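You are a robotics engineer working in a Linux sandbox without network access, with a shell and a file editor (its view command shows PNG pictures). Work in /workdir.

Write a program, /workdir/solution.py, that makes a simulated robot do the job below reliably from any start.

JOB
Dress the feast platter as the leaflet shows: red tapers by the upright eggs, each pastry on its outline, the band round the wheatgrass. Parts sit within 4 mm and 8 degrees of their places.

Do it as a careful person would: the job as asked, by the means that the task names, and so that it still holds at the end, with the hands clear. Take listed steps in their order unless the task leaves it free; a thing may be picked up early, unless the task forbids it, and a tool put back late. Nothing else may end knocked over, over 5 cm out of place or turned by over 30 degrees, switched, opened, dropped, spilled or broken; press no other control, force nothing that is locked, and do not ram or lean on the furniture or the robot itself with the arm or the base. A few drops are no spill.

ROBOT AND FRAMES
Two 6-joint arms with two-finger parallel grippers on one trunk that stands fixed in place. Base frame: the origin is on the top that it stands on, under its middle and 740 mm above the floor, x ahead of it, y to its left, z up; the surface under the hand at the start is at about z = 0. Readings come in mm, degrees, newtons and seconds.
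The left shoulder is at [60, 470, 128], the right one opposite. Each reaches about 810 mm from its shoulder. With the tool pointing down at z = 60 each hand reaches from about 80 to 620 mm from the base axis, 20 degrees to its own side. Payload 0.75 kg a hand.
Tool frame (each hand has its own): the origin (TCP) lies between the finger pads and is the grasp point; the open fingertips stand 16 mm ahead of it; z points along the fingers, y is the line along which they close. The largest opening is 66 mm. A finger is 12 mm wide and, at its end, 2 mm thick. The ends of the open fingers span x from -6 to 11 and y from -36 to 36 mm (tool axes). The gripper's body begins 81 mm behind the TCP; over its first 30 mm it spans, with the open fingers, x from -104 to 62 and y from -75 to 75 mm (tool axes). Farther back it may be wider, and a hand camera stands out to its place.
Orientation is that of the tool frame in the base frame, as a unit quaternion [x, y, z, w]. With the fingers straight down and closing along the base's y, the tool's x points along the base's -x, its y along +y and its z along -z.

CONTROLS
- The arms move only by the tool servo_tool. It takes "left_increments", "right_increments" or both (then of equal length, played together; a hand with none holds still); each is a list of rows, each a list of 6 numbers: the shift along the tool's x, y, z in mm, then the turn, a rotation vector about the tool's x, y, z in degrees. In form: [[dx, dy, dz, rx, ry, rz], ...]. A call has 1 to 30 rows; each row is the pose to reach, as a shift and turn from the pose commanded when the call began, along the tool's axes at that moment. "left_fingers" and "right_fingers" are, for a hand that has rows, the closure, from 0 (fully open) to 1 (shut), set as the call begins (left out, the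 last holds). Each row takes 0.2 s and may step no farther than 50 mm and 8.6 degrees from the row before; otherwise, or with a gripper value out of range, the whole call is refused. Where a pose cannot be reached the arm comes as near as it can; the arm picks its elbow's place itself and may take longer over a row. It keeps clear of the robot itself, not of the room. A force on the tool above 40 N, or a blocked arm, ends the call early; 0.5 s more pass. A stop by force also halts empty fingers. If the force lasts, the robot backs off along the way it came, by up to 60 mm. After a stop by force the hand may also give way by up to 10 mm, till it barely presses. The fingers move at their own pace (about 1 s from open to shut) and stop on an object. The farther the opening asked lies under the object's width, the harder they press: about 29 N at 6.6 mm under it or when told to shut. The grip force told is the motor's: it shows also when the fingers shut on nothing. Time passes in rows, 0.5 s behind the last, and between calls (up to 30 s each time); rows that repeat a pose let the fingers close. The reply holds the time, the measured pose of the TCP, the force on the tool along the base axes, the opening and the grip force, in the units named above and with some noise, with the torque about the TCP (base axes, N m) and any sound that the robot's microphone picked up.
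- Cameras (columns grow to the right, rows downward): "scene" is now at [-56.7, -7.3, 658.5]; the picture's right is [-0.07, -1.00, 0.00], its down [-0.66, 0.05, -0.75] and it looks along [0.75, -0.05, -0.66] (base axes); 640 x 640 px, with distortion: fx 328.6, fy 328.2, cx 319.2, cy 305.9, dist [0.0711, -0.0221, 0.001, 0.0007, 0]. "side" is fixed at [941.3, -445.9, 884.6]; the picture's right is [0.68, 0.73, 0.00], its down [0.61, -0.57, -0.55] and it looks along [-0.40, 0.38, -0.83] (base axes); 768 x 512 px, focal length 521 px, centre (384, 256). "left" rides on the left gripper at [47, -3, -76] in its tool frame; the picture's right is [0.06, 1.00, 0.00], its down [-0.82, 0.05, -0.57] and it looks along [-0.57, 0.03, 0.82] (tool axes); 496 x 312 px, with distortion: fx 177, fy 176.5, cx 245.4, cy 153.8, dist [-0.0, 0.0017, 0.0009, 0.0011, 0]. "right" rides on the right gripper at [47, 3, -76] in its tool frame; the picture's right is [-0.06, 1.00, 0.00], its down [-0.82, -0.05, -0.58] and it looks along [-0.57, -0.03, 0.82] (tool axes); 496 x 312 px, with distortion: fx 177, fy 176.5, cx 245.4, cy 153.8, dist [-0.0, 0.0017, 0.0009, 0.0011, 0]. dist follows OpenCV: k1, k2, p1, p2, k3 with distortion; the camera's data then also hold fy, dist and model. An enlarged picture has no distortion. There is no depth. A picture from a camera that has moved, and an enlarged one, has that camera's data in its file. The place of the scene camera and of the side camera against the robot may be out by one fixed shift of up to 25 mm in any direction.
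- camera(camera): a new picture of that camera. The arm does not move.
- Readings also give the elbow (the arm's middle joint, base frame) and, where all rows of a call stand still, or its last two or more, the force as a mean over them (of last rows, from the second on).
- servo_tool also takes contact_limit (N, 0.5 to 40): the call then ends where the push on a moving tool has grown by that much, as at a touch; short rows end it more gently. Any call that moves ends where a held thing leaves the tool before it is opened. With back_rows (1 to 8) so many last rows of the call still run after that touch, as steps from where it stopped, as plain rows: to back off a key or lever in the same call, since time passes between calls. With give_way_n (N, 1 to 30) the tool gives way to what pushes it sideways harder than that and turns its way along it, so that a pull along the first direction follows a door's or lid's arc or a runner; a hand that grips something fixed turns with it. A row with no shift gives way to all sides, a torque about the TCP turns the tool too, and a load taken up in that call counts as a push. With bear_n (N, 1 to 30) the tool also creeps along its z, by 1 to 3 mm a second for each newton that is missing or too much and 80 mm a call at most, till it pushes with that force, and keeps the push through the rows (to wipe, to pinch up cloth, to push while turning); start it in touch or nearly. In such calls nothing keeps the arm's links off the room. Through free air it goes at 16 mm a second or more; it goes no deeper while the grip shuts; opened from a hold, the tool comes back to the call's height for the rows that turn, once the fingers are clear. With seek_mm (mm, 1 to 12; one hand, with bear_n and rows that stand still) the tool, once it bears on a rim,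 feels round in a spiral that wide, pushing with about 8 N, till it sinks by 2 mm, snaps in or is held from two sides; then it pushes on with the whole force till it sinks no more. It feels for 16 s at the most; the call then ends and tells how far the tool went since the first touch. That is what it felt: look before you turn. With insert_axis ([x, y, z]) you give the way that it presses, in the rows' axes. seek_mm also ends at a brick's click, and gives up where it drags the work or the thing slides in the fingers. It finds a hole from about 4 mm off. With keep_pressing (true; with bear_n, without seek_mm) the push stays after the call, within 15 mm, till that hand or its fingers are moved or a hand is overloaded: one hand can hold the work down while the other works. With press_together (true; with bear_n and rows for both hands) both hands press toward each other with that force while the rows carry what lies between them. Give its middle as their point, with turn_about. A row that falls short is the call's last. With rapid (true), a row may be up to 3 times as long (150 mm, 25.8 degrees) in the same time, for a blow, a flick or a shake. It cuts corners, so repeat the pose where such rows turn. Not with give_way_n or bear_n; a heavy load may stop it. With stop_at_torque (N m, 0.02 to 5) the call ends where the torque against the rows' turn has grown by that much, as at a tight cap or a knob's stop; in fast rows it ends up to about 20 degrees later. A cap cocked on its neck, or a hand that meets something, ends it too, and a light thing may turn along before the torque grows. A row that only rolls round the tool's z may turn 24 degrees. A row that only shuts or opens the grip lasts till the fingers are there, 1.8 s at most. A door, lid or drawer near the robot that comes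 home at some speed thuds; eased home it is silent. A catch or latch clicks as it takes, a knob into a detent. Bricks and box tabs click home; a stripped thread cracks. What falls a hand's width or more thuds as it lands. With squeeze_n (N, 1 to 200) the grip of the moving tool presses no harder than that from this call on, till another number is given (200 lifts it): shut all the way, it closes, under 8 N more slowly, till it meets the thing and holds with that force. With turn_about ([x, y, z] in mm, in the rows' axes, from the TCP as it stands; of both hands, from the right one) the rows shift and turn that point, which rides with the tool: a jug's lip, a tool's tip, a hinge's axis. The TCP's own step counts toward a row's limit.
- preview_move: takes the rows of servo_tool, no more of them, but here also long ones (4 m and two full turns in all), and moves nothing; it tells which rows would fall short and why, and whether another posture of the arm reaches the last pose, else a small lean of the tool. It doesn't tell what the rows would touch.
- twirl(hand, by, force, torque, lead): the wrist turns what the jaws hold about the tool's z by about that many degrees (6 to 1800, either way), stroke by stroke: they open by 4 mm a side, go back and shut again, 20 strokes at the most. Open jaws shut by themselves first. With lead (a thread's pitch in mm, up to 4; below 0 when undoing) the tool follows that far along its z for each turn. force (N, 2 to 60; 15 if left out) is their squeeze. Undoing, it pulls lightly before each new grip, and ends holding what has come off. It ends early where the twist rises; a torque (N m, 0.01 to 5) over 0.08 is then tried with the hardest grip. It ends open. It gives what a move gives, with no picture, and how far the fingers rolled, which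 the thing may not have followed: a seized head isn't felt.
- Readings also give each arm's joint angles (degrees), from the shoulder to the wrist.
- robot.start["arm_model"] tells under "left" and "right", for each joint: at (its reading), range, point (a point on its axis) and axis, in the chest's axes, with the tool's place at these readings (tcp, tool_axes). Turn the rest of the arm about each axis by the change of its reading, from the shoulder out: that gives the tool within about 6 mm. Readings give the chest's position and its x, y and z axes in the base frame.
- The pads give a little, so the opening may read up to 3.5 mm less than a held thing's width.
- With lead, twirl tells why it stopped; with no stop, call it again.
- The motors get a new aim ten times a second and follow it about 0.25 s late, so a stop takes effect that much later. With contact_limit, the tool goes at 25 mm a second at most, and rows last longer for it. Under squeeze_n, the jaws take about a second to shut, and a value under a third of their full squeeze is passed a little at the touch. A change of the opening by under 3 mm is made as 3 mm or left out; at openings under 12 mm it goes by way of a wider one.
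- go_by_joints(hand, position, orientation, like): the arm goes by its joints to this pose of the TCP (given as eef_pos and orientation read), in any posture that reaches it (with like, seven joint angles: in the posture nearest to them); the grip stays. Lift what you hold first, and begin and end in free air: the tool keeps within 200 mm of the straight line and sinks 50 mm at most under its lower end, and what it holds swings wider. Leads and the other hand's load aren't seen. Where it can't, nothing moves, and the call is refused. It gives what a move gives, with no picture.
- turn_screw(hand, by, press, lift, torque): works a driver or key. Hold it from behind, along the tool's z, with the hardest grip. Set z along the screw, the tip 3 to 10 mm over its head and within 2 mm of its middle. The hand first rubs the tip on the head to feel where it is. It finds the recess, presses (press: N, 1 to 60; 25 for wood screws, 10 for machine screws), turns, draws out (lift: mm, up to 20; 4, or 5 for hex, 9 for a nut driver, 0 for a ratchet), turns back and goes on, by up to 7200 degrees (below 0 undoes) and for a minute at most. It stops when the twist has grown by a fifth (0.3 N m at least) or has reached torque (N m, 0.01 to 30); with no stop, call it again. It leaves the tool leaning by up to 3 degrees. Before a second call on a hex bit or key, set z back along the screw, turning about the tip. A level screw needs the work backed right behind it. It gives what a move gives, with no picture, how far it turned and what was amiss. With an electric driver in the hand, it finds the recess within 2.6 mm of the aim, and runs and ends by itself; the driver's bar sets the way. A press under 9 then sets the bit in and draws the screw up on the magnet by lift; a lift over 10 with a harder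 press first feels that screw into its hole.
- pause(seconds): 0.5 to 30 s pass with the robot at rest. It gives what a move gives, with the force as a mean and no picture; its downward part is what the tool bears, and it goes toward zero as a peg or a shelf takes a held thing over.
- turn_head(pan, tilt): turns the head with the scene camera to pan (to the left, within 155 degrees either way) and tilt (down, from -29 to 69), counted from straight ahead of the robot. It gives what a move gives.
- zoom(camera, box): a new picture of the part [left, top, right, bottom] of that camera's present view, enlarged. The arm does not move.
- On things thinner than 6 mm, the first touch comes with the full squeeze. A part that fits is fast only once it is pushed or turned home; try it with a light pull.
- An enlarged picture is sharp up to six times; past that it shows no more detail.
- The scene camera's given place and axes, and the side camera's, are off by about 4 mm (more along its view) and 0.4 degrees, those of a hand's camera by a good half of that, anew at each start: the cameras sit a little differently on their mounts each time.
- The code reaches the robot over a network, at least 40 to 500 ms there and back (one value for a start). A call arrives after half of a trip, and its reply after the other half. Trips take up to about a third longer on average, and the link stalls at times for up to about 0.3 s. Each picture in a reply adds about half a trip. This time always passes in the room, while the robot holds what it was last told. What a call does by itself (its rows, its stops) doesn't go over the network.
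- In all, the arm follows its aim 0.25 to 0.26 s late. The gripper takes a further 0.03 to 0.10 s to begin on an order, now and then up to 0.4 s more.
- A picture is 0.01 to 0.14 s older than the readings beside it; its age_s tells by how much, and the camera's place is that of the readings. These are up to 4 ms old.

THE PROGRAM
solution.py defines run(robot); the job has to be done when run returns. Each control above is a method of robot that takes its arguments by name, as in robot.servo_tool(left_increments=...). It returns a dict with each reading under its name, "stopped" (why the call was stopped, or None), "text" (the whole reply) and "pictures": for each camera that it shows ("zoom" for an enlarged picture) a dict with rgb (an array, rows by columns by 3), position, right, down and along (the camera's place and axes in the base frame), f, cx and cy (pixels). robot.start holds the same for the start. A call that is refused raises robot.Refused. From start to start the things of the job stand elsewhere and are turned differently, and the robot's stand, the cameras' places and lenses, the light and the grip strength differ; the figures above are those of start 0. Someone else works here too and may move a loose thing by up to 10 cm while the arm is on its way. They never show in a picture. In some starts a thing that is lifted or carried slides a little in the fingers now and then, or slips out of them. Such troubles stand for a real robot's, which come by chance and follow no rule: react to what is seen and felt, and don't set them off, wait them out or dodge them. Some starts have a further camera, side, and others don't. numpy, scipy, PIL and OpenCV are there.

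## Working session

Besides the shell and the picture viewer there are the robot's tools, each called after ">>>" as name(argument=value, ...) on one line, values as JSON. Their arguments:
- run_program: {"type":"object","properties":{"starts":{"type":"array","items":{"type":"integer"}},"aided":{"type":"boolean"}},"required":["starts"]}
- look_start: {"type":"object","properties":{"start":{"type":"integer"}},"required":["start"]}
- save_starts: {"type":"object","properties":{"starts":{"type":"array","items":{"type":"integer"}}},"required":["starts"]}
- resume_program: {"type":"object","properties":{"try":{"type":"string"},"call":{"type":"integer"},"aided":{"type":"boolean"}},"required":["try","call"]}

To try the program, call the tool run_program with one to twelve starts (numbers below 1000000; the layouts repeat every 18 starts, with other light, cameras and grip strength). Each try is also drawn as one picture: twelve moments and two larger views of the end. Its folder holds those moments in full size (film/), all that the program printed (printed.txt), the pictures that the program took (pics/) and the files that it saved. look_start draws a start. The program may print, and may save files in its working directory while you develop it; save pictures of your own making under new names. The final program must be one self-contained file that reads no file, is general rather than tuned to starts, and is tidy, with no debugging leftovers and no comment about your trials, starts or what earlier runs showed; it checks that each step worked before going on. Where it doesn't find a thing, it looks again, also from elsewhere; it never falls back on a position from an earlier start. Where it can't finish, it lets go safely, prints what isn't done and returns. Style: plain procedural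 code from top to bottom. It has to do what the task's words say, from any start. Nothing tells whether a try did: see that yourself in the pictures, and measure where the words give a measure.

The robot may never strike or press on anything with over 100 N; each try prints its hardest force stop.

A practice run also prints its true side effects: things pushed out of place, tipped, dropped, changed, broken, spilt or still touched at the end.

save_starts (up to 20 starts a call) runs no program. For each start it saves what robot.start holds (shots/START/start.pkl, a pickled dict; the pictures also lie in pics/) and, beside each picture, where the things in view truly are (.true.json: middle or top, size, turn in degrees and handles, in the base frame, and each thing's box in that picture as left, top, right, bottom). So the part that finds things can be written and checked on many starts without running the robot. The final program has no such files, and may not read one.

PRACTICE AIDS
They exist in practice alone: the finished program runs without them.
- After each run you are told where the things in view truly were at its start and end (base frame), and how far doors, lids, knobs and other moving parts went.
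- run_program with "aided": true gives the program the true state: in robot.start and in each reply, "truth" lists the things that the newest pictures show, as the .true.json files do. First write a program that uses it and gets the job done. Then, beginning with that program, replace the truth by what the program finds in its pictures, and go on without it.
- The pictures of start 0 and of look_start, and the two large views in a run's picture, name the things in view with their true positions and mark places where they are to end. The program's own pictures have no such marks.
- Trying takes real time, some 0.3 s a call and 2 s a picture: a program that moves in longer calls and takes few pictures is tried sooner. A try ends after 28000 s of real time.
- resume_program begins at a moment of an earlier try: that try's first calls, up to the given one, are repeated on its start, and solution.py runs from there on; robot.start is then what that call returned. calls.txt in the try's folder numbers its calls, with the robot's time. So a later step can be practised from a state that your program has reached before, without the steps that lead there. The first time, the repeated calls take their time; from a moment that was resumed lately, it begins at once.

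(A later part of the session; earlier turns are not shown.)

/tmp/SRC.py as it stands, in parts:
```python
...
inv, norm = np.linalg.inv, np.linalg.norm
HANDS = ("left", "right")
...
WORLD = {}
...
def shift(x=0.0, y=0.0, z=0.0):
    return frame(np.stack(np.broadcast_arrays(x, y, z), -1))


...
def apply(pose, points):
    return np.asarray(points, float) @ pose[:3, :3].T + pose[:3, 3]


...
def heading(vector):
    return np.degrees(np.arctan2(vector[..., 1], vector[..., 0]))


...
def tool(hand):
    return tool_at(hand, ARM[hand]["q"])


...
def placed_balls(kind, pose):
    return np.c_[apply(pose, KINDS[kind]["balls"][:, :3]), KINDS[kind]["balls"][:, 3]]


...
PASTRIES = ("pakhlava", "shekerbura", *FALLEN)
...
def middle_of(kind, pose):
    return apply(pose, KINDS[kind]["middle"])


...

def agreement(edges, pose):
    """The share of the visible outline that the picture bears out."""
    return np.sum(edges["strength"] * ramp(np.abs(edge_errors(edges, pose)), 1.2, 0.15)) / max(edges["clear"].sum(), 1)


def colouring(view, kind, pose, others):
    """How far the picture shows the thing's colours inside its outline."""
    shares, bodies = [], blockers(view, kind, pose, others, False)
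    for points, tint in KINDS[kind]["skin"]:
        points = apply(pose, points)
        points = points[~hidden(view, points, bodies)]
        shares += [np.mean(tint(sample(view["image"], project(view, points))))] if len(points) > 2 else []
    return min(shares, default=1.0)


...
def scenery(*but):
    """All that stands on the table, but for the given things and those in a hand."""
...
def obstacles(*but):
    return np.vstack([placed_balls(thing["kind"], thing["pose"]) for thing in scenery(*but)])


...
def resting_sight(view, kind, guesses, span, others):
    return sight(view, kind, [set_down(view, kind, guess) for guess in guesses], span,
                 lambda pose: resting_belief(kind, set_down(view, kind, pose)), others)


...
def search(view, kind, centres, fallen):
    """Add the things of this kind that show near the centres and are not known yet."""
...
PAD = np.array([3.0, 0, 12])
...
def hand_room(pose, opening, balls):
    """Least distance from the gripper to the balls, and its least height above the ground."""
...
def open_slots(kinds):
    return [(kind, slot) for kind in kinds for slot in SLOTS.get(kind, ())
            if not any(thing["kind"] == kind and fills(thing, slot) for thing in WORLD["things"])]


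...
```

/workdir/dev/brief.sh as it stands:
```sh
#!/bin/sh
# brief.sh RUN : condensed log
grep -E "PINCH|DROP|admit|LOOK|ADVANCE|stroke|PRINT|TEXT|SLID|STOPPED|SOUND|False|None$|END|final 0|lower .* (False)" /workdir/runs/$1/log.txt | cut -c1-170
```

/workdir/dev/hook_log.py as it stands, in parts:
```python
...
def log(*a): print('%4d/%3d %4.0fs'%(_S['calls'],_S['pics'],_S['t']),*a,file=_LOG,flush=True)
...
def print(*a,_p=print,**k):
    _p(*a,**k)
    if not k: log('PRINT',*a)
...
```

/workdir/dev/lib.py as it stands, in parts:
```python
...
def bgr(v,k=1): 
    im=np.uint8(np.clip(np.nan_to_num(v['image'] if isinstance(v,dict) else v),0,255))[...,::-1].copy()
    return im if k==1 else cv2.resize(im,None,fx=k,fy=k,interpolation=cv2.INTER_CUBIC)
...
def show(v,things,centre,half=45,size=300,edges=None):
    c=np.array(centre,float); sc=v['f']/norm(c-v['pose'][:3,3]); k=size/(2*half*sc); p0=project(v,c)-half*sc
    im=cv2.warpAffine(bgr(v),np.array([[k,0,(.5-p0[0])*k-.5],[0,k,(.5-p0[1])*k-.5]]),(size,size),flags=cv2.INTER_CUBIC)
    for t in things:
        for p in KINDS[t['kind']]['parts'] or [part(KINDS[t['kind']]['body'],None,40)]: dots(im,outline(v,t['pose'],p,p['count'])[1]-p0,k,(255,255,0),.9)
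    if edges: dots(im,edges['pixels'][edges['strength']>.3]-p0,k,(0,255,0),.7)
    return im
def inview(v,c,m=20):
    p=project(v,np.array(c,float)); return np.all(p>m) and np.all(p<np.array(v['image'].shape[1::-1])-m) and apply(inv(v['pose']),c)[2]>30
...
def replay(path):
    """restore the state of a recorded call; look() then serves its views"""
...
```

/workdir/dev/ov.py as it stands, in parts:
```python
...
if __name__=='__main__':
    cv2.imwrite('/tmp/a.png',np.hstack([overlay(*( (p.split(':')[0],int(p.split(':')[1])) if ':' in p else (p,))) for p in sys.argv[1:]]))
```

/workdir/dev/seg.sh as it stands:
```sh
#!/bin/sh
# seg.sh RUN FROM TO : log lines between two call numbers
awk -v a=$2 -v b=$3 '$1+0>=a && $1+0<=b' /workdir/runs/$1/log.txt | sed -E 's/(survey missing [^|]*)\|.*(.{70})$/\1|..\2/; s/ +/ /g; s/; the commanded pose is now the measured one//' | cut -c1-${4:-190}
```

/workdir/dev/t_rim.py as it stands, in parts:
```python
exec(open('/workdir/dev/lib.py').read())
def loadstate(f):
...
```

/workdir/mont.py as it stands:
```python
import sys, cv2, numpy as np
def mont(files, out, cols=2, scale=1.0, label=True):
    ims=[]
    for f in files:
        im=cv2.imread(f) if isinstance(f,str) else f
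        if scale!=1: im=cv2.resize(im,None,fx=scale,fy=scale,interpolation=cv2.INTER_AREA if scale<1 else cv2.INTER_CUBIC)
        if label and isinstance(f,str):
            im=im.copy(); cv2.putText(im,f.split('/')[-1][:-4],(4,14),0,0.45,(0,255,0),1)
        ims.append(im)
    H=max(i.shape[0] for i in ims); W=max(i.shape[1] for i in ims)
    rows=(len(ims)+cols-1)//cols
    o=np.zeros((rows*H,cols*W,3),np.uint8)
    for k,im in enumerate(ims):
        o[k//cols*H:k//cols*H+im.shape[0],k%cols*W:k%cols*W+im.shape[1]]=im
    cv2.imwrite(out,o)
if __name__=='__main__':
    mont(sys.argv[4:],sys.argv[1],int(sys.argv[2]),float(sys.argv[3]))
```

```bash
cd /workdir && python3 - <<'E'
import glob,re
for f in sorted(glob.glob('runs/0[12]*/log.txt')):
    if f[5:8] in ('018','020'): continue
    L=open(f).read().split('\n'); kind=None
    for i,l in enumerate(L):
        m=re.search(r'plan (\w+ ?\w*) \[',l)
        if m: kind=m.group(1)
        if 'STOPPED' in l and 'held thing' in l and not any('turning the platter' in x or 'stroke' in x for x in L[i:i+8]):
            nxt=[re.sub(' +',' ',x)[14:110] for x in L[i+1:i+7] if 'fingers' in x or 'SOUND' in x][:3]
            prev=[re.sub(' +',' ',x)[14:60] for x in L[max(0,i-3):i] if 'fingers' in x or 'route' in x or 'lower' in x][-1:]
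            print(f[5:-8],l[:4],kind,prev,re.search(r'row \d+',l).group(0),nxt)
E
```

```text
015_start3  639 shekerbura [" fingers {'left': (0.0, 33.5, 3.1)}"] row 6 [" fingers {'left': (10.0, 10.0, 0.1)}"]
015_start3  659 shekerbura [" fingers {'left': (0.0, 27.8, 2.5)}"] row 4 [" fingers {'left': (20.5, 21.1, 0.0)}"]
015_start3  676 shekerbura [" fingers {'left': (0.0, 29.2, 3.3)}"] row 4 [" fingers {'left': (11.4, 11.1, 0.1)}"]
015_start3  761 shekerbura [" fingers {'left': (0.0, 28.6, 3.4)}"] row 3 [" fingers {'left': (18.1, 18.4, 0.0)}"]
016_start10  576 pakhlava [" fingers {'left': (0.0, 35.5, 2.7)}"] row 3 [" fingers {'left': (0.0, 33.9, 2.8)}"]
016_start10  632 pakhlava [" fingers {'left': (0.0, 36.2, 2.9)}"] row 6 [" fingers {'left': (0.0, 0.0, 19.6)}", " fingers {'left': (10.0, 9.9, 0.1)}"]
016_start10  652 pakhlava [" fingers {'left': (0.0, 36.5, 3.3)}"] row 4 [" fingers {'left': (0.0, 0.0, 11.4)}", " fingers {'left': (10.0, 9.9, 0.1)}"]
016_start10  671 pakhlava [" fingers {'left': (0.0, 35.8, 2.4)}"] row 4 [" fingers {'left': (0.0, 34.2, 1.3)}"]
016_start10  919 pakhlava [' route 33 rows top 67'] row 12 [" fingers {'left': (0.0, 0.3, 0.0)}", " fingers {'left': (10.3, 10.2, 0.0)}"]
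016_start2  707 pakhlava [" fingers {'left': (0.0, 37.1, 1.3)}"] row 5 [" fingers {'left': (40.4, 40.3, 0.1)}"]
016_start2  725 pakhlava [' route 21 rows top 74'] row 11 [" fingers {'left': (0.0, 0.0, 21.4)}", " fingers {'left': (10.0, 10.0, 0.0)}"]
016_start2  849 shekerbura [" fingers {'left': (0.0, 37.1, 3.6)}"] row 6 [" fingers {'left': (0.0, 0.0, 7.5)}", " fingers {'left': (10.0, 10.0, 0.2)}"]
016_start6  506 pakhlava [' route 46 rows top 70'] row 26 [" fingers {'left': (0.0, 0.0, 0.1)}", " fingers {'left': (10.0, 10.1, 0.1)}"]
016_start6 1527 pakhlava [" fingers {'left': (0.0, 36.5, 1.6)}"] row 3 [" fingers {'left': (0.0, 33.4, 5.2)}"]
016_start9  993 shekerbura [' route 24 rows top 66'] row 11 [" fingers {'left': (0.0, 0.2, 0.1)}", " fingers {'left': (10.2, 10.3, 0.1)}"]
017_start12  582 pakhlava [' route 10 rows top 66'] row 9 [" fingers {'left': (0.0, 0.0, 0.0)}", " fingers {'left': (10.0, 10.1, 0.0)}"]
017_start14  490 pakhlava [] row 3 ["fingers {'left': (0.0, 0.0, 11.3), 'right': (0.0, 5.6, 15.4)}", "fingers {'left': (10.0, 10.1, 0.1)}", "fingers {'right': (15.6, 15.7, 0.1)}"]
017_start16  750 shekerbura [' route 24 rows top 137'] row 6 [" fingers {'left': (0.0, 0.0, 16.1)}", " fingers {'left': (10.0, 10.1, 0.0)}"]
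017_start6  619 pakhlava [" fingers {'left': (0.0, 33.4, 3.5)}"] row 6 [" fingers {'left': (0.0, 0.0, 2.7)}", " fingers {'left': (10.0, 10.1, 0.1)}"]
017_start9  568 pakhlava ["fingers {'left': (0.0, 33.8, 3.9)}"] row 6 ["fingers {'left': (0.0, 11.8, 0.0)}", "fingers {'left': (21.8, 21.5, 0.1)}"]
017_start9  569 pakhlava ["fingers {'left': (0.0, 33.8, 3.9)}"] row 1 ["fingers {'left': (0.0, 11.8, 0.0)}", "fingers {'left': (21.8, 21.5, 0.1)}"]
017_start9  894 shekerbura [] row 4 [" fingers {'left': (0.0, 4.6, 16.6), 'right': (0.0, 0.0, 25.8)}", " fingers {'left': (14.6, 14.4, 0.0)}", " fingers {'right': (10.0, 10.1, 0.0)}"]
019_start10  942 shekerbura [" fingers {'left': (0.0, 37.8, 2.3)}"] row 4 [" fingers {'left': (0.0, 0.0, 0.1)}", " fingers {'left': (10.0, 9.9, 0.0)}"]
019_start10  957 shekerbura [" fingers {'left': (0.0, 43.2, 2.8)}"] row 4 [" fingers {'left': (0.0, 0.0, 3.4)}", " fingers {'left': (10.0, 9.9, 0.1)}"]
019_start10  976 shekerbura [" fingers {'left': (0.0, 40.6, 3.8)}"] row 5 [" fingers {'left': (0.0, 0.0, 3.0)}", " fingers {'left': (10.0, 9.9, 0.1)}"]
019_start13  719 shekerbura [] row 3 [" fingers {'left': (0.0, 5.8, 12.9), 'right': (0.0, 0.0, 26.0)}", " fingers {'left': (15.8, 16.0, 0.1)}", " fingers {'right': (10.0, 9.9, 0.0)}"]
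019_start15  739 shekerbura [" fingers {'left': (0.0, 37.8, 2.8)}"] row 4 [" fingers {'left': (0.0, 0.4, 0.0)}", " fingers {'left': (10.4, 10.5, 0.0)}"]
019_start15  782 shekerbura [" fingers {'left': (0.0, 37.6, 4.5)}"] row 5 [" fingers {'left': (0.0, 0.0, 2.0)}", " fingers {'left': (10.0, 10.1, 0.1)}"]
019_start15  799 shekerbura [" fingers {'left': (0.0, 34.2, 3.1)}"] row 4 [" fingers {'left': (0.0, 0.0, 0.7)}", " fingers {'left': (10.0, 10.1, 0.0)}"]
019_start16  581 pakhlava [" fingers {'left': (0.0, 37.8, 2.8)}"] row 3 [" fingers {'left': (0.0, 35.6, 3.6)}"]
019_start2  435 egg ['route 25 rows top 78'] row 11 ["fingers {'right': (0.0, 0.0, 10.0)}", "fingers {'right': (10.0, 10.0, 0.1)}"]
019_start2  456 egg ["fingers {'right': (0.0, 44.4, 5.6)}"] row 7 ["fingers {'right': (0.0, 0.0, 11.7)}", "fingers {'right': (10.0, 10.0, 0.2)}"]
019_start2  481 egg ["fingers {'right': (0.0, 43.7, 4.2)}"] row 3 ["fingers {'right': (0.0, 0.0, 19.2)}", "fingers {'right': (10.0, 10.0, 0.0)}"]
019_start2  535 egg [' route 32 rows top 87'] row 11 [" fingers {'right': (0.0, 0.0, 9.8)}", " fingers {'right': (10.0, 10.0, 0.1)}"]
019_start9  886 shekerbura [' route 32 rows top 63'] row 26 [" fingers {'left': (0.0, 0.0, 25.8)}", " fingers {'left': (10.0, 10.1, 0.0)}"]
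021_start0  253 yellow taper ['route 4 rows top 118'] row 4 ["fingers {'right': (10.0, 9.9, 0.1)}"]
021_start11  173 yellow taper ['route 12 rows top 109'] row 5 ["fingers {'right': (10.0, 9.9, 0.0)}"]
021_start33   73 shekerbura ["ingers {'left': (0.0, 34.5, 4.6)}"] row 6 ["ingers {'left': (0.0, 0.0, 7.6)}", "ingers {'left': (10.0, 9.9, 0.1)}"]
021_start33 1546 shekerbura [" fingers {'left': (0.0, 34.1, 4.0)}"] row 6 [" fingers {'left': (0.0, 0.0, 24.9)}", " fingers {'left': (10.0, 9.9, 0.0)}"]
021_start46  479 shekerbura ["fingers {'left': (0.0, 29.0, 2.5)}"] row 4 ["fingers {'left': (0.0, 0.0, 22.6)}", "fingers {'left': (10.0, 10.0, 0.1)}"]
021_start6  764 shekerbura [' route 38 rows top 66'] row 10 [" fingers {'left': (0.0, 0.0, 26.1)}", " fingers {'left': (10.0, 10.1, 0.1)}"]
021_start6  785 shekerbura [" fingers {'left': (0.0, 37.4, 2.7)}"] row 5 [" fingers {'left': (0.0, 0.0, 0.1)}", " fingers {'left': (10.0, 10.1, 0.0)}"]
021_start6  807 shekerbura [" fingers {'left': (0.0, 32.6, 3.6)}"] row 4 [" fingers {'left': (0.0, 0.0, 13.0)}", " fingers {'left': (10.0, 10.1, 0.1)}"]
021_start7   70 pot ["ingers {'right': (0.0, 56.1, 8.5)}"] row 9 ["ingers {'right': (0.0, 46.2, 9.0)}", "OUND ['heard: thud, thud']"]
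021_start7   73 pot ['oute 7 rows top 120'] row 8 ["OUND ['heard: thud, thud']", "ingers {'right': (27.3, 27.5, 0.0)}"]
```

```bash
cd /workdir && for s in 11 3; do echo == $s; sh dev/brief.sh 021_start$s | grep -v "ADVANCE\|SLID" | sed -E 's/ +/ /g; s/; the commanded.*//' | cut -c1-150 | head -60; done
```

```text
== 11
 98/ 45 200s DROP band [ 507.3 -215.1 46.2] row 5 11
 100/ 45 208s PRINT Trouble: a move was stopped: the held thing left the tool
 168/ 73 322s DROP yellow taper [ 395.9 -308.4 55.7] row 6 8
 170/ 73 326s PRINT Trouble: a move was stopped: the held thing left the tool
 173/ 73 331s STOPPED stopped in row 5 (right hand): the held thing left the tool
 173/ 73 331s PRINT Trouble: the yellow taper slipped out
 183/ 80 337s admit yellow taper [ 394.2 -312.8 10. ] yaw -4 tilt 0 a 0.76
 241/ 97 438s lower 22 False [2.6 1.8 5.4] 0.7 deg
 273/106 499s stroke 60 got 57.2 centre [4.3 0.7] [(77, 28), (213, 0)]
 287/108 528s stroke 63 got 61.0 centre [-3.1 2.3] [(78, 14), (206, 0)]
 366/135 676s stroke 60 got 57.5 centre [-1.7 1. ] [(75, 28), (211, 0)]
 393/147 727s lower 22 False [ 0.4 -0.5 1. ] 0.3 deg
 435/164 796s plan egg [ 666.6 -309. 25.6] ('lean 23 19 open 66 61 final 0', [[1.1, 0.3, 1.7, 2.5], [0.0, 0.0, 0.0, 0.0]])
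 437/165 802s plan egg [ 667.8 -310.7 26.8] ('lean 24 24 open 66 61 final 0', [[0.7, 0.5, 1.7, 2.5], [0.0, 0.0, 0.0, 0.0]])
 445/167 814s plan egg [ 668.7 -310.1 67.2] ('lean 24 24 open None 55 final 0', [[0.0, 0.5, 1.7, 3.0], [0.0, 0.0, 0.0, 0.0]])
 502/190 913s stroke 60 got 57.7 centre [ 3.6 -4. ] [(77, 28), (213, 0)]
 517/192 944s stroke 62 got 60.6 centre [-3.5 1.4] [(79, 14), (207, 0)]
 525/197 958s plan egg [ 694.4 -214.6 26.1] ('lean 35 34 open 66 55 final 0', [[2.4, 1.0, 2.8, 1.7], [0.0, 0.0, 0.0, 0.0]])
 527/198 967s plan egg [ 694.2 -216.3 27.3] ('lean 36 39 open 66 55 final 0', [[1.3, 1.3, 2.8, 1.7], [0.0, 0.0, 0.0, 0.0]])
 540/200 986s plan egg [ 693.5 -215.2 66.4] ('lean 36 39 open None 55 final 0', [[0.0, 1.3, 2.8, 2.0], [0.0, 0.0, 0.0, 0.0]])
 541/200 988s DROP egg [ 688.1 -260. 65. ] row 3 24
 543/200 995s PRINT Trouble: the egg slipped out
 555/207 1006s admit egg [ 723.9 -259.3 24.9] yaw -1 tilt 100 a 0.82
 572/210 1044s DROP egg [420.5 5.2 42.4] row 27 29
 574/210 1051s PRINT Trouble: the egg slipped out
 598/228 1064s LOOK AROUND egg
 622/236 1165s PRINT Trouble: the egg was not found
 642/254 1167s LOOK AROUND egg
 666/262 1268s PRINT Trouble: the egg was not found
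 686/280 1270s LOOK AROUND egg
 710/288 1370s PRINT Trouble: the egg was not found
 730/306 1372s LOOK AROUND egg
 754/314 1472s PRINT Trouble: the egg was not found
 774/332 1474s LOOK AROUND egg
 798/340 1574s PRINT Trouble: the egg was not found
 818/358 1576s LOOK AROUND egg
 842/366 1677s PRINT Trouble: the egg was not found
 861/375 1716s stroke 66 got 64.3 centre [1.1 0.6] [(75, 28), (203, 0)]
 873/385 1728s PRINT Not done: one egg is not in its place; one pakhlava is not in its place; one pakhlava is not in its place; one pakhlava is not in
 873/385 1728s END wall 2513 {'servo_tool': 1446, 'go_by_joints': 18, 'zoom': 421}
== 3
 93/ 47 207s DROP band [ 549. -307.7 74.1] row 8 10
 95/ 47 215s PRINT Trouble: a move was stopped: the held thing left the tool
 141/ 66 301s DROP red taper [ 472.5 -362.5 24.8] row 2 8
 143/ 66 306s PRINT Trouble: a move was stopped: the held thing left the tool
 156/ 71 323s lower 4 False [ 2.3 -1.2 4.2] 0.8 deg
 179/ 85 355s PRINT Trouble: the red taper is not as it seemed
 191/ 93 364s admit red taper [ 418.9 -436.8 10. ] yaw 1 tilt 0 a 0.81
 202/ 96 392s DROP red taper [ 512.6 -182.4 85.7] row 13 21
 204/ 96 397s PRINT Trouble: the red taper slipped out
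 217/104 409s admit red taper [ 512.5 -183.7 5.1] yaw 1 tilt 1 a 0.71
 276/125 516s admit yellow taper [ 470.4 -436.4 10. ] yaw 0 tilt 0 a 0.85
 372/158 709s stroke 40 got 38.9 centre [ 2.5 -0.2] [(104, 0), (248, 0)]
 382/160 736s stroke 41 got 40.7 centre [-2. -0.8] [(111, 0), (247, 0)]
 415/172 804s lower 22 False [-1.4 -1.2 -1.5] 0.2 deg
 428/177 820s lower 4 False [0.2 0.2 4. ] 0.4 deg
 464/188 884s DROP egg [ 536.8 -248.8 52.3] row 12 20
 465/188 886s SOUND ['heard: crash']
 466/188 891s PRINT Trouble: the egg slipped out
 571/248 1085s PRINT Trouble: the egg was not found
 591/266 1123s PRINT Trouble: the egg was not found
 611/284 1165s LOOK AROUND egg
 635/292 1277s PRINT Trouble: the egg was not found
 655/310 1279s LOOK AROUND egg
 679/318 1392s PRINT Trouble: the egg was not found
 699/336 1394s LOOK AROUND egg
 723/344 1504s PRINT Trouble: the egg was not found
 743/362 1506s LOOK AROUND egg
 767/370 1616s PRINT Trouble: the egg was not found
 787/388 1619s LOOK AROUND egg
 811/396 1730s PRINT Trouble: the egg was not found
 831/414 1732s LOOK AROUND egg
 855/422 1840s PRINT Trouble: the egg was not found
 875/440 1842s LOOK AROUND egg
 899/448 1952s PRINT Trouble: the egg was not found
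 918/456 1988s PRINT Trouble: a hand did not get to the platter's rim
 922/456 2001s TEXT time: 2000.9
 954/475 2071s PRINT Trouble: a hand did not get to the platter's rim
 985/494 2148s PRINT Trouble: a hand did not get to the platter's rim
 989/494 2160s TEXT time: 2160.1
1020/513 2231s STOPPED stopped in row 4 (right hand): the held thing left the tool
1025/514 2237s PRINT Trouble: turning the platter was stopped: stopped in row 4 (right hand): the held thing left the tool
1059/534 2320s stroke -39 got -36.3 centre [-3.4 -9.6] [(142, 14), (286, 28)]
1069/536 2343s stroke -43 got -40.8 centre [-4. -1.2] [(146, 0), (290, 28)]
1089/554 2354s PRINT Not done: one egg is not in its place; one pakhlava is not in its place; one pakhlava is not in its place; one pakhlava is not in
1089/554 2354s END wall 3599 {'servo_tool': 1745, 'go_by_joints': 65, 'zoom': 747}
```

```bash
cd /workdir && ls runs/021_start11 | grep survey | tr '\n' ' ' | cut -c1-900; cat > /tmp/a.py <<'E'
exec(open('/workdir/dev/lib.py').read())
fs=sorted(glob.glob('runs/021_start11/rec*_survey.pkl')); f=[x for x in fs if int(x.split('rec')[1][:4])>574][0]
r=replay(f); print(f)
v=r['views'][0]
for t in r['truth']:
    if 'egg' in t['name']: print(t['centre'],t.get('tilt'),apply(inv(WORLD['platter']),np.array(t['centre'])+r['off']))
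ims=[]
for kind,slot in open_slots(['egg']):
    s=resting_sight(v,kind,[WORLD['platter']@slot],0,scenery()); print({k:s[k] for k in('agreement','visible','colouring')},s['pose'][:3,3],s['pose'][:3,2])
    ims.append(show(v,[s],middle_of(kind,s['pose']),60,500,s['edges']))
cv2.imwrite('/tmp/a.png',np.hstack(ims+[cv2.resize(bgr(v),(500,500))]))
E
python3 /tmp/a.py; sh dev/seg.sh 021_start3 899 990 160 | head -40
```

```text
rec0010_survey.pkl rec0034_survey.pkl rec0060_survey.pkl rec0089_survey.pkl rec0108_survey.pkl rec0133_survey.pkl rec0158_survey.pkl rec0179_survey.pkl rec0215_survey.pkl rec0256_survey.pkl rec0293_survey.pkl rec0318_survey.pkl rec0350_survey.pkl rec0372_survey.pkl rec0407_survey.pkl rec0433_survey.pkl rec0461_survey.pkl rec0490_survey.pkl rec0523_survey.pkl rec0551_survey.pkl rec0583_survey.pkl rec0627_survey.pkl rec0671_survey.pkl rec0715_survey.pkl rec0759_survey.pkl rec0803_survey.pkl rec0844_survey.pkl rec0866_survey.pkl 
runs/021_start11/rec0583_survey.pkl
[582.0, -95.0, 34.0] 3 [ 61.  106.1  29. ]
[600.0, 116.0, 32.0] 1 [-122.5    0.5   27. ]
[407.0, 24.0, 32.0] 157 [  63.2 -105.5   27. ]
{'agreement': np.float64(0.0), 'visible': np.float64(0.3125), 'colouring': np.float32(1.0)} [417.9  26.4   7. ] [ 0. -0.  1.]
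 899/448 1952s PRINT Trouble: the egg was not found
 908/455 1954s survey missing {'egg': 1} |.. yel 0.2/0 yel 0.7/0 egg 0.5/0 egg 0.2/2 ban 0.4/0 red 0.5/0 yel 0.7/0
 915/456 1984s settle [0.1 0.2 0. ] n 3 F [-0.7 0.1 -0.8]
 918/456 1988s settle [ 8. -7. 9.5] n 3 F [ 3. -1.4 14.9]
 918/456 1988s PRINT Trouble: a hand did not get to the platter's rim
 919/456 1990s fingers {'left': (26.2, 26.2, 0.0)}
 922/456 2001s TEXT time: 2000.9
 922/456 2001s fingers {'right': (27.3, 27.5, 0.1)}
 942/474 2007s survey missing {'egg': 1} |.. yel 0.2/0 yel 0.7/0 egg 0.5/0 egg 0.2/2 ban 0.4/0 red 0.5/0 yel 0.7/0
 951/475 2067s settle [-0.6 0.2 -0.2] n 5 F [-5. 4.5 -1.7]
 954/475 2071s settle [ 6.6 -7.2 9.5] n 3 F [-7. -6.2 15.5]
 954/475 2071s PRINT Trouble: a hand did not get to the platter's rim
 955/475 2073s fingers {'left': (26.2, 26.2, 0.0)}
 958/475 2084s fingers {'right': (27.0, 27.3, 0.1)}
 978/493 2090s survey missing {'egg': 1} |.. yel 0.2/0 yel 0.7/0 egg 0.5/0 egg 0.2/2 ban 0.4/0 red 0.5/0 yel 0.7/0
 982/494 2144s settle [-0.6 0.8 -0.8] n 0 F [ 2.7 -2.5 3.2]
 985/494 2148s settle [ 7. -7.3 9.7] n 3 F [-5. -5.7 17.9]
 985/494 2148s PRINT Trouble: a hand did not get to the platter's rim
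 986/494 2150s fingers {'left': (26.2, 26.2, 0.0)}
 989/494 2160s TEXT time: 2160.1
 989/494 2160s fingers {'right': (26.7, 26.2, 0.0)}
```

```bash
cd /workdir && ls runs/021_start3 | grep -E "rec09[01]" | tr '\n' ' '; cat > /tmp/b.py <<'E'
exec(open('/workdir/dev/lib.py').read())
f=sorted(glob.glob('runs/021_start3/rec091*_find_platter.pkl'))[0]; r=replay(f); print(f)
v=r['views'][0]
for h in HANDS: print(h,tool(h)[:3,3],tool(h)[:3,2],heading(apply(tool(h),PAD)-WORLD['platter'][:3,3]))
T=tool('right')@shift(z=28)
for t in scenery():
    rm=hand_room(T,16,placed_balls(t['kind'],t['pose']))[0]
    if rm<25: print(t['kind'],t['pose'][:3,3],rm)
print(hand_room(T,16,obstacles()))
a=cv2.imread('/tmp/a.png')
cv2.imwrite('/tmp/a.png',np.hstack([a,cv2.resize(bgr(v),(500,500))]))
E
python3 /tmp/b.py
```

```text
rec0901_find_platter.pkl rec0901_survey.pkl rec0910_find_platter.pkl runs/021_start3/rec0910_find_platter.pkl
left [458.2  99.3  54.3] [ 0. -0. -1.] 119.36325616973353
right [ 543.  -231.5   49. ] [-0.   0.5 -0.9] -88.86915201828728
platter [536.4 -45.9   5. ] 2.9515155232290518
ring [ 513.8 -165.7    5. ] 16.875510125137787
egg [ 513.5 -165.3    7. ] 19.002334845653255
(np.float64(2.9515155232290518), np.float64(5.173885497473648))
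```

View /tmp/a.png

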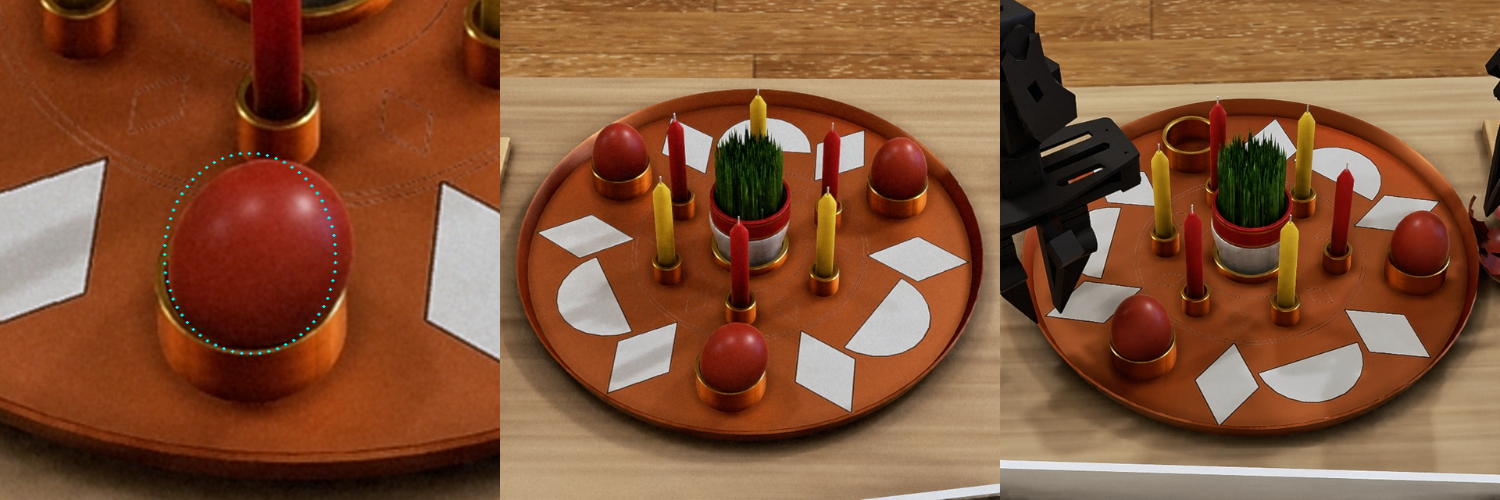

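```bash
cd /workdir && cat > /tmp/b.py <<'E'
exec(open('/workdir/dev/lib.py').read())
fs=sorted(glob.glob('runs/021_start3/rec*_survey.pkl')); f=[x for x in fs if int(x.split('rec')[1][:4])>466][0]
r=replay(f); print(f)
for t in r['truth']:
    if 'egg' in t['name']: print(t)
c=[540,-230,20]
vs=[v for v in r['views'] if inview(v,c,40)]
cv2.imwrite('/tmp/a.png',np.hstack([show(v,[],c,90,450) for v in vs[:2]]))
E
python3 /tmp/b.py; sh dev/seg.sh 021_start3 455 470 160; sh dev/brief.sh 021_start7 | grep -A14 "DROP egg" | sed -E 's/ +/ /g; s/; the commanded.*//' | cut -c1-150
```

```text
runs/021_start3/rec0474_survey.pkl
{'name': 'feast egg', 'centre': [686.0, -414.0, 27.0], 'size': [42.0, 42.0, 53.0], 'yaw': -1.0, 'tilt': 0, 'foot_top_z': [0.0, 53.0]}
{'name': 'feast egg', 'centre': [10099.0, -901.0, -60712.0], 'size': [42.0, 42.0, 53.0], 'yaw': 151.0, 'tilt': 2, 'foot_top_z': [-60740.0, -60684.0]}
{'name': 'feast egg', 'centre': [620.0, -282.0, 40.0], 'size': [42.0, 42.0, 53.0], 'yaw': 90.0, 'tilt': 0, 'foot_top_z': [13.0, 66.0]}
 458/186 871s settle [-1.1 -0.6 -4.3] n 5 F [ 8.8 1.1 -0.3]
 459/186 872s settle [0.3 0.5 0.3] n 0 F [ 1.8 -0.2 2.6]
 460/186 876s fingers {'right': (0.0, 39.7, 5.3)}
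 463/188 879s held r0.83/1.0 s0.78/0.2 gap 39.7 moved [0.1 0.3 0.3] [-0. -0.3 -0.1] err [-0.1 -0.1 0.5] tilt 1/0
 463/188 879s plan egg [ 634.4 -363.6 59.6] ('lean 6 5 open None 61 final 1', [[0.0, 0.4], [0.0, 0.0]])
 463/188 879s route 20 rows top 94
 464/188 884s DROP egg [ 536.8 -248.8 52.3] row 12 20
 465/188 886s SOUND ['heard: crash']
 465/188 886s fingers {'right': (47.7, 47.8, 0.0)}
 466/188 891s fingers {'right': (0.0, 0.0, 16.0)}
 466/188 891s PRINT Trouble: the egg slipped out
 468/188 894s fingers {'right': (0.0, 0.0, 15.6)}
 469/188 896s fingers {'right': (10.0, 10.0, 0.0)}
1315/752 2475s DROP egg [ 453.9 -164.9 53.9] row 10 21
1316/752 2477s SOUND ['heard: crash']
1317/752 2482s PRINT Trouble: the egg slipped out
1340/770 2492s ADVANCE ('egg',) doubt 1.0
1367/785 2584s admit egg [456. 33.6 29.9] yaw 123 tilt 100 a 0.53
1367/785 2584s ADVANCE ('egg',) doubt 0.0
1367/785 2584s plan egg [456. 33.6 29.9] None
1367/785 2584s PRINT Trouble: no way was found to move the egg
1387/803 2607s ADVANCE ('egg',) doubt 1.0
1387/803 2607s plan egg [456. 33.6 29.9] None
1387/803 2607s PRINT Trouble: no way was found to move the egg
1407/821 2643s ADVANCE ('egg',) doubt 2.0
1407/821 2643s plan egg [456. 33.6 29.9] None
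1407/821 2643s PRINT Trouble: no way was found to move the egg
1427/839 2679s ADVANCE ('egg',) doubt 3.0
```

View /tmp/a.png

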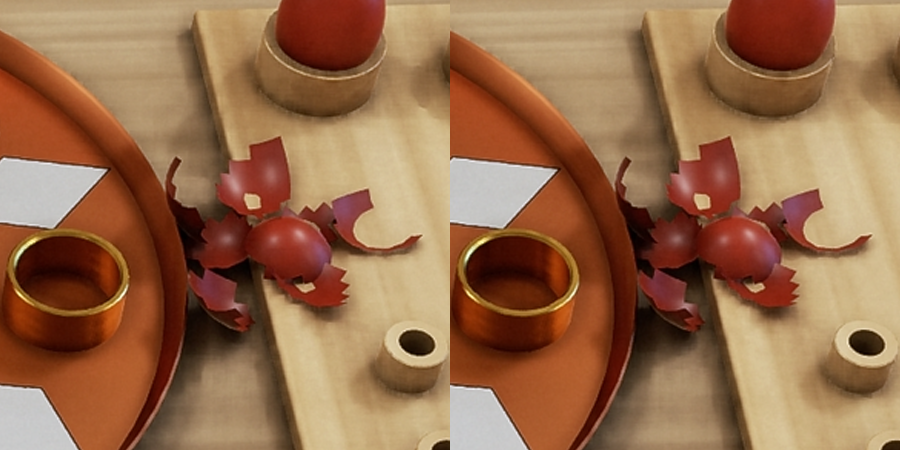

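```bash
cd /workdir; for s in 14 17; do echo == $s; sh dev/brief.sh 021_start$s | grep -v "ADVANCE\|SLID\|stroke\|STOPPED\|turning the\|LOOK\|final 0" | sed -E 's/ +/ /g; s/; the commanded.*//' | cut -c1-130 | head -48; done
```

```text
== 14
 101/ 53 189s DROP pakhlava [467.9 237.1 47.5] row 8 19
 103/ 53 196s PRINT Trouble: the pakhlava slipped out
 129/ 64 233s DROP pakhlava [540.7 229.3 51.9] row 7 14
 131/ 64 239s PRINT Trouble: the pakhlava slipped out
 154/ 82 250s admit pakhlava on its left side [561.4 243.2 10.1] yaw -59 tilt 0 a 0.57
 333/154 630s PRINT Trouble: the pakhlava was not found
 353/172 700s PRINT Trouble: the pakhlava was not found
 397/198 1079s PRINT Trouble: the pakhlava was not found
 441/224 1405s PRINT Trouble: the pakhlava was not found
 485/250 1716s PRINT Trouble: the pakhlava was not found
 529/276 2004s PRINT Trouble: the pakhlava was not found
 573/302 2295s PRINT Trouble: the pakhlava was not found
 617/328 2588s PRINT Trouble: the pakhlava was not found
 810/412 3054s DROP shekerbura [642.2 218.5 33.7] row 7 15
 812/412 3060s PRINT Trouble: the shekerbura slipped out
 829/424 3071s admit shekerbura [643.5 218.2 10. ] yaw 130 tilt 0 a 0.82
 890/457 3244s PRINT Not done: one pot is not in its place; one red taper is not in its place; one red taper is not in its place; 
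 890/457 3244s END wall 7554 {'servo_tool': 1882, 'go_by_joints': 66, 'zoom': 702}
== 17
 93/ 51 176s PRINT Trouble: the pakhlava is not as it seemed
 169/ 81 311s admit pakhlava [650.1 -3.1 5.9] yaw -166 tilt 2 a 0.61
 170/ 82 311s admit pakhlava [ 633.7 -102.7 5.5] yaw 133 tilt 1 a 0.50
 248/100 494s PRINT Trouble: a hand missed the platter's rim
 275/111 547s DROP pakhlava [539.9 72.3 35.8] row 11 12
 277/111 553s PRINT Trouble: the pakhlava slipped out
 292/121 565s admit pakhlava [540.5 72.2 5.8] yaw 80 tilt 2 a 0.52
 406/169 773s admit pakhlava [629.8 29.4 5.7] yaw -148 tilt 1 a 0.52
 407/170 773s admit pakhlava [649.8 -92.4 5.7] yaw -30 tilt 2 a 0.52
 485/200 926s admit pakhlava [643.7 32.2 6. ] yaw 32 tilt 2 a 0.58
 495/203 964s DROP pakhlava [451.1 116. 48.2] row 5 11
 497/203 970s PRINT Trouble: the pakhlava slipped out
 510/211 981s admit pakhlava [459.7 123.3 7.2] yaw -65 tilt 18 a 0.54
 520/214 1008s DROP pakhlava [514.7 167.5 45. ] row 3 12
 522/214 1014s PRINT Trouble: the pakhlava slipped out
 536/223 1025s admit pakhlava [514.7 167.8 10. ] yaw 173 tilt 1 a 0.82
 654/281 1213s lower 9 False [ 0.4 -0.6 -0.1] 0.7 deg
 661/285 1220s lower 9 False [-0.2 -0.4 0.2] 0.1 deg
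 671/289 1231s lower 9 False [ 0.1 -0.6 -0.9] 0.2 deg
 677/293 1237s lower 9 False [-0.1 -0. 0.6] 0.3 deg
 677/293 1237s PRINT Trouble: the pakhlava could not be lined up
 682/296 1244s lower 9 False [ 5.8 3.3 32.6] 34.3 deg
 722/317 1303s lower 9 False [ 0.6 -0. 1. ] 0.5 deg
 726/320 1306s lower 9 False [ 4.8 -0.2 32.5] 32.4 deg
 896/386 1628s admit pakhlava [478.7 46. 5.6] yaw 135 tilt 2 a 0.64
 896/386 1628s admit pakhlava [569.8 65. 5.8] yaw 85 tilt 3 a 0.46
 897/387 1628s admit pakhlava [434.9 -61.7 5.8] yaw -164 tilt 2 a 0.45
1011/435 1821s DROP shekerbura [599.6 276.3 43.4] row 3 35
1013/435 1827s PRINT Trouble: the shekerbura slipped out
1028/444 1840s admit shekerbura [594.5 278.8 10.1] yaw -74 tilt 0 a 0.85
1077/465 1912s DROP shekerbura [370.9 309.4 49.5] row 5 22
1079/465 1919s PRINT Trouble: the shekerbura slipped out
1102/483 1928s admit upturned shekerbura [716.2 -36.5 6. ] yaw 86 tilt 41 a 0.51
1123/490 2040s lower 9 False [ 4. -1.1 3. ] 0.7 deg
1128/493 2052s lower 9 False [ 1.6 0.6 28.4] 13.8 deg
1128/493 2052s plan shekerbura [522.7 67.5 42.4] None
1215/544 2162s plan upturned shekerbura [716.2 -36.5 6. ] None
1215/544 2162s PRINT Trouble: no way was found to move the upturned shekerbura
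1378/607 2431s admit band [ 536.5 -330.7 10.2] yaw 6 tilt 0 a 0.66
1421/621 2506s admit band [ 539.4 -342.3 10.2] yaw 2 tilt 0 a 0.65
1421/621 2506s PRINT Trouble: the platter's rim cannot be held
1433/631 2516s PRINT Trouble: the platter's rim cannot be held
1445/641 2525s PRINT Trouble: the platter's rim cannot be held
1447/641 2534s PRINT Not done: one pot is not in its place; one red taper is not in its place; one red taper is not in its place; 
1447/641 2534s END wall 3572 {'servo_tool': 2063, 'go_by_joints': 65, 'zoom': 688}
```

```bash
cd /workdir && cat > /tmp/b.py <<'E'
exec(open('/workdir/dev/lib.py').read())
def first(run,n,what='survey'):
    fs=sorted(glob.glob('runs/%s/rec*_%s.pkl'%(run,what))); return [x for x in fs if int(x.split('rec')[1][:4])>=n][0]
ims=[]
for n in (104,132,310):
    r=replay(first('021_start14',n)); 
    print([ (t['centre'],t['tilt']) for t in r['truth'] if 'pakh' in t['name']], r['off'])
    print([(t['kind'],t['pose'][:3,3]) for t in WORLD['things'] if t['kind'] in PASTRIES])
    c=[560,230,20]
    vs=[v for v in r['views'] if inview(v,c,40)]
    ims.append(show(vs[-1],[t for t in WORLD['things'] if t['kind'] in PASTRIES],c,150,520))
cv2.imwrite('/tmp/a.png',np.hstack(ims))
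E
python3 /tmp/b.py; sh dev/seg.sh 021_start14 140 330 140 | grep -v "settle\|held\|fingers\|platter moved\|route" | head -40;  sh dev/seg.sh 021_start17 645 682 200
```

```text
[([400.0, 205.0, 24.0], 0), ([414.0, 21.0, 19.0], 0), ([458.0, 227.0, 24.0], 0), ([497.0, 205.0, 24.0], 0)] [ 9.6 10.3  0. ]
[('pakhlava', array([487.3, 364.9,  10.1])), ('pakhlava', array([423.6,  31.5,   5. ])), ('pakhlava', array([506.5, 214.9,  10.2])), ('pakhlava', array([409.5, 214.8,  10.2])), ('pakhlava', array([693.3, 198.1,   0.2])), ('shekerbura', array([606.5, 365.2,  10.1])), ('shekerbura', array([701.1, 352.9,   0. ])), ('shekerbura', array([573.2, 289.9,  10.1]))]
[([400.0, 205.0, 24.0], 0), ([414.0, 21.0, 19.0], 0), ([458.0, 227.0, 24.0], 0), ([497.0, 205.0, 24.0], 0)] [ 9.6 10.3  0. ]
[('pakhlava', array([423.5,  31.5,   5. ])), ('pakhlava', array([506.5, 214.9,  10.2])), ('pakhlava', array([409.5, 214.8,  10.2])), ('pakhlava', array([693.3, 198.1,   0.2])), ('shekerbura', array([606.5, 365.2,  10.1])), ('shekerbura', array([701.1, 352.9,   0. ])), ('shekerbura', array([573.2, 289.9,  10.1])), ('pakhlava', array([467.9, 236.6,  10.1]))]
[([560.0, 77.0, 19.0], 0), ([642.0, -14.0, 19.0], 0), ([442.0, 52.0, 19.0], 0), ([604.0, -132.0, 19.0], 0)] [ 9.6 10.3  0. ]
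[('pakhlava', array([651.5,  -4.2,   5. ])), ('pakhlava', array([ 613.9, -121.1,    5.5])), ('pakhlava', array([570.1,  86.6,   5.6])), ('pakhlava', array([412.1, -54.7,   5.1])), ('shekerbura', array([606.5, 365.2,  10.1])), ('shekerbura', array([701.1, 352.9,   0. ])), ('shekerbura', array([573.2, 289.9,  10.1])), ('pakhlava', array([451.2,  62.2,   5.6]))]
 154/ 82 250s admit pakhlava on its left side [561.4 243.2 10.1] yaw -59 tilt 0 a 0.57
 154/ 82 250s survey missing {} | pak 0.4/0
 154/ 82 250s ADVANCE ('pakhlava',) doubt 2.0
 154/ 82 250s plan pakhlava [506.5 214.9 10.2] ('lean 7 7 open 53.2 53.2 final 1', [[1.2, 0.8], [0.3, 0.3]])
 156/ 83 332s inspect change [ 0.1 -0.2 0.2 0.4 -0.4 0.3] err [-0.1 -0.7 -3.4] tilt 1/0
 156/ 83 332s plan pakhlava [506.6 214.7 10.3] ('lean 8 7 open 53.2 53.2 final 1', [[0.9, 0.8], [0.3, 0.3]])
 164/ 85 344s plan pakhlava [505. 214.4 43.3] ('lean 7 7 open None 47.2 final 1', [[0.0, 1.7], [0.0, 0.0]])
 173/ 89 356s lower 9 True [-0.7 0.3 1.5] 0.8 deg
 178/ 90 361s lower 1.5 True [ 0. -0.1 3.8] 0.7 deg
 183/ 92 372s survey missing {} | pak 0.4/0 pak 1.7/2
 183/ 92 372s ADVANCE ('pakhlava',) doubt 0.0
 193/ 94 405s stroke -70 got -68.0 centre [ 2. -1.3] [(160, 0), (280, 0)]
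 204/ 96 438s stroke -72 got -70.2 centre [0.2 1.7] [(164, 0), (276, 0)]
 211/101 450s survey missing {} | pak 0.4/0 pak 1.4/2
 211/101 450s ADVANCE ('pakhlava',) doubt 0.3
 211/101 450s plan pakhlava [467.9 236.6 10.1] ('lean 0 0 open 53.2 47.2 final 1', [[0.5, 0.2], [0.0, 0.0]])
 213/102 458s inspect change [-0.4 0.9 0.4 -0.5 0.9 -0.4] err [-0.4 -0.1 -3.3] tilt 1/0
 213/102 458s plan pakhlava [467.1 237.1 10.5] ('lean 1 0 open 53.2 47.2 final 1', [[0.2, 0.2], [0.0, 0.0]])
 224/104 474s plan pakhlava [466.9 236.4 44.9] ('lean 1 1 open None 47.2 final 1', [[0.0, 0.4], [0.0, 0.0]])
 235/108 488s lower 9 True [-0.2 0.2 -0.4] 0.2 deg
 238/109 491s lower 1.5 True [ 0.4 0.2 -0. ] 0.3 deg
 244/111 504s survey missing {} | pak 0.4/0 pak 1.4/2 pak 0.5/0
 244/111 504s ADVANCE ('pakhlava',) doubt 0.0
 244/111 504s plan pakhlava [409.5 214.8 10.2] ('lean 20 20 open 53.2 53.2 final 1', [[0.6, 0.8], [0.0, 0.0]])
 246/112 511s inspect change [ 0.1 0.5 0.1 0.2 -0.2 -0.2] err [-0.1 -0. -3.5] tilt 1/0
 246/112 511s plan pakhlava [409.6 215.3 10.3] ('lean 19 20 open 53.2 53.2 final 1', [[0.3, 0.8], [0.0, 0.0]])
 253/114 521s plan pakhlava [412.7 215.3 50.3] ('lean 19 21 open None 47.2 final 1', [[0.0, 1.2], [0.0, 0.0]])
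 262/118 533s lower 9 True [-0.5 0.3 -1. ] 0.2 deg
 264/119 534s lower 1.5 True [-0.5 0.4 1.5] 0.1 deg
 269/121 544s survey missing {} | pak 0.4/0 pak 1.4/2 pak 0.6/2 pak 0.5/0
 269/121 544s ADVANCE ('pakhlava',) doubt 0.0
 269/121 544s plan pakhlava [693.3 198.1 0.2] ('lean 31 30 open 53.2 47.2 final 1', [[1.6, 2.3], [1.3, 1.3]])
 271/122 552s inspect change [ 0.1 0. 0.3 -0.3 -0.6 -1.1] 
 271/122 552s plan pakhlava [693.3 198.1 0.5] ('lean 31 30 open 53.2 47.2 final 1', [[1.3, 2.3], [1.3, 1.3]])
 283/124 568s plan pakhlava [694.1 196.8 34.6] ('lean 31 29 open None 42.2 final 1', [[0.0, 2.4], [0.0, 0.0]])
 289/128 578s lower 9 True [ 0.4 -0.7 0.4] 0.2 deg
 291/129 580s lower 1.5 True [-0.2 -0.3 0.5] 0.3 deg
 297/131 592s survey missing {} | pak 0.4/0 pak 1.4/2 pak 0.6/2 pak 0.4/0 pak 1.0/2
 297/131 592s ADVANCE ('pakhlava',) doubt 0.0
 297/131 592s plan pakhlava on its left side [561.4 243.2 10.1] ('lean 7 42 open 50.5 50.5 final 1', [[0.6, 1.5], [0.3, 0.3]])
 646/280 1203s held l0.43/0.6 s0.91/0.0 l0.43/0.6 l0.43/0.6 s0.00/0.0 gap 34.7 moved [-0.1 0.2 0.2] [ 0.1 -0.6 -0.1] err [-0.7 -0.6 -3.6] tilt 0/2
 653/280 1213s settle [ 0.4 -0.6 -0.1] n 6 F [ 3.3 -4.4 -1. ]
 654/281 1213s held SLID l0.04/0.4 l0.37/0.3 l0.55/0.4 gap 34.3 moved [0. 0. 0.] [0. 0. 0.] err [ 2.8 -2.7 -11.9] tilt 1/35
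 654/281 1213s lower 9 False [ 0.4 -0.6 -0.1] 0.7 deg
 654/281 1213s plan pakhlava [427.7 -88.7 13.9] ('lean 27 26 open None 64.2 final 1', [[0.0, 1.9], [0.0, 0.0]])
 654/281 1213s route 6 rows top 80
 658/284 1216s held l0.08/0.6 s0.00/0.0 l0.22/0.4 l0.21/0.4 s0.00/0.0 gap 34.3 moved [-0. 0. -0.] [-0. 0. -0.] err [ 2.4 -2.6 -12. ] tilt 0/34
 660/284 1220s settle [-0.2 -0.4 0.2] n 1 F [ 0.8 -2. 1. ]
 661/285 1220s held SLID l0.03/0.4 l0.35/0.3 l0.53/0.4 gap 34.3 moved [-0. 0. -0.] [-0. 0. -0.] err [ 2.4 -2.5 -12.6] tilt 0/34
 661/285 1220s lower 9 False [-0.2 -0.4 0.2] 0.1 deg
 661/285 1220s plan pakhlava [427.2 -88.4 14.2] ('lean 26 26 open None 64.2 final 1', [[0.0, 1.9], [0.0, 0.0]])
 661/285 1220s route 6 rows top 80
 665/288 1223s held l0.04/0.6 s0.00/0.0 l0.20/0.4 l0.14/0.4 s0.00/0.0 gap 34.3 moved [-0. 0. 0.] [-0. 0. -0.] err [ 2.5 -2.3 -12.5] tilt 0/34
 670/288 1231s settle [ 0.1 -0.6 -0.9] n 4 F [ 2. -4.6 0.9]
 671/289 1231s held SLID l0.03/0.4 l0.36/0.3 l0.54/0.4 gap 34.3 moved [-0. -0. -0.] [-0. -0. -0.] err [ 2.6 -2.8 -12.6] tilt 0/34
 671/289 1231s lower 9 False [ 0.1 -0.6 -0.9] 0.2 deg
 671/289 1231s plan pakhlava [427.4 -88.7 13.1] ('lean 26 26 open None 64.2 final 1', [[0.0, 1.9], [0.0, 0.0]])
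 671/289 1231s route 6 rows top 79
 675/292 1234s held l0.06/0.6 s0.00/0.0 l0.22/0.5 l0.23/0.4 s0.00/0.0 gap 34.3 moved [0. 0. 0.] [-0. 0. -0.] err [ 3. -2.4 -12.5] tilt 0/34
 676/292 1237s settle [-0.1 -0. 0.6] n 0 F [-0.4 1.3 2.9]
 677/293 1237s held SLID l0.03/0.4 l0.35/0.3 l0.55/0.4 gap 34.3 moved [ 0. -0. 0.] [ 0. 0. -0.] err [ 2.4 -3.2 -10.1] tilt 0/34
 677/293 1237s lower 9 False [-0.1 -0. 0.6] 0.3 deg
 677/293 1237s PRINT Trouble: the pakhlava could not be lined up
 678/293 1239s fingers {'left': (0.0, 34.3, 3.5)}
 678/293 1239s plan pakhlava [427.2 -88.1 14.6] ('lean 26 26 open None 53.2 final 1', [[0.0, 1.5], [0.0, 0.0]])
 678/293 1239s route 21 rows top 87
 682/296 1244s held SLID l0.17/1.0 s0.01/0.5 l0.28/0.9 l0.40/0.9 s0.75/0.4 gap 34.3 moved [-4.4 2. -6.6] [ 6.8 -33.4 -1.4] err [ 5.4 1.3 -5.9] tilt 34/34
 682/296 1244s lower 9 False [ 5.8 3.3 32.6] 34.3 deg
 682/296 1244s plan pakhlava [515.8 223.3 51.6] ('lean 26 10 open None 53.2 final 1', [[0.0, 0.8], [0.0, 0.0]])
 682/296 1244s route 7 rows top 70
```

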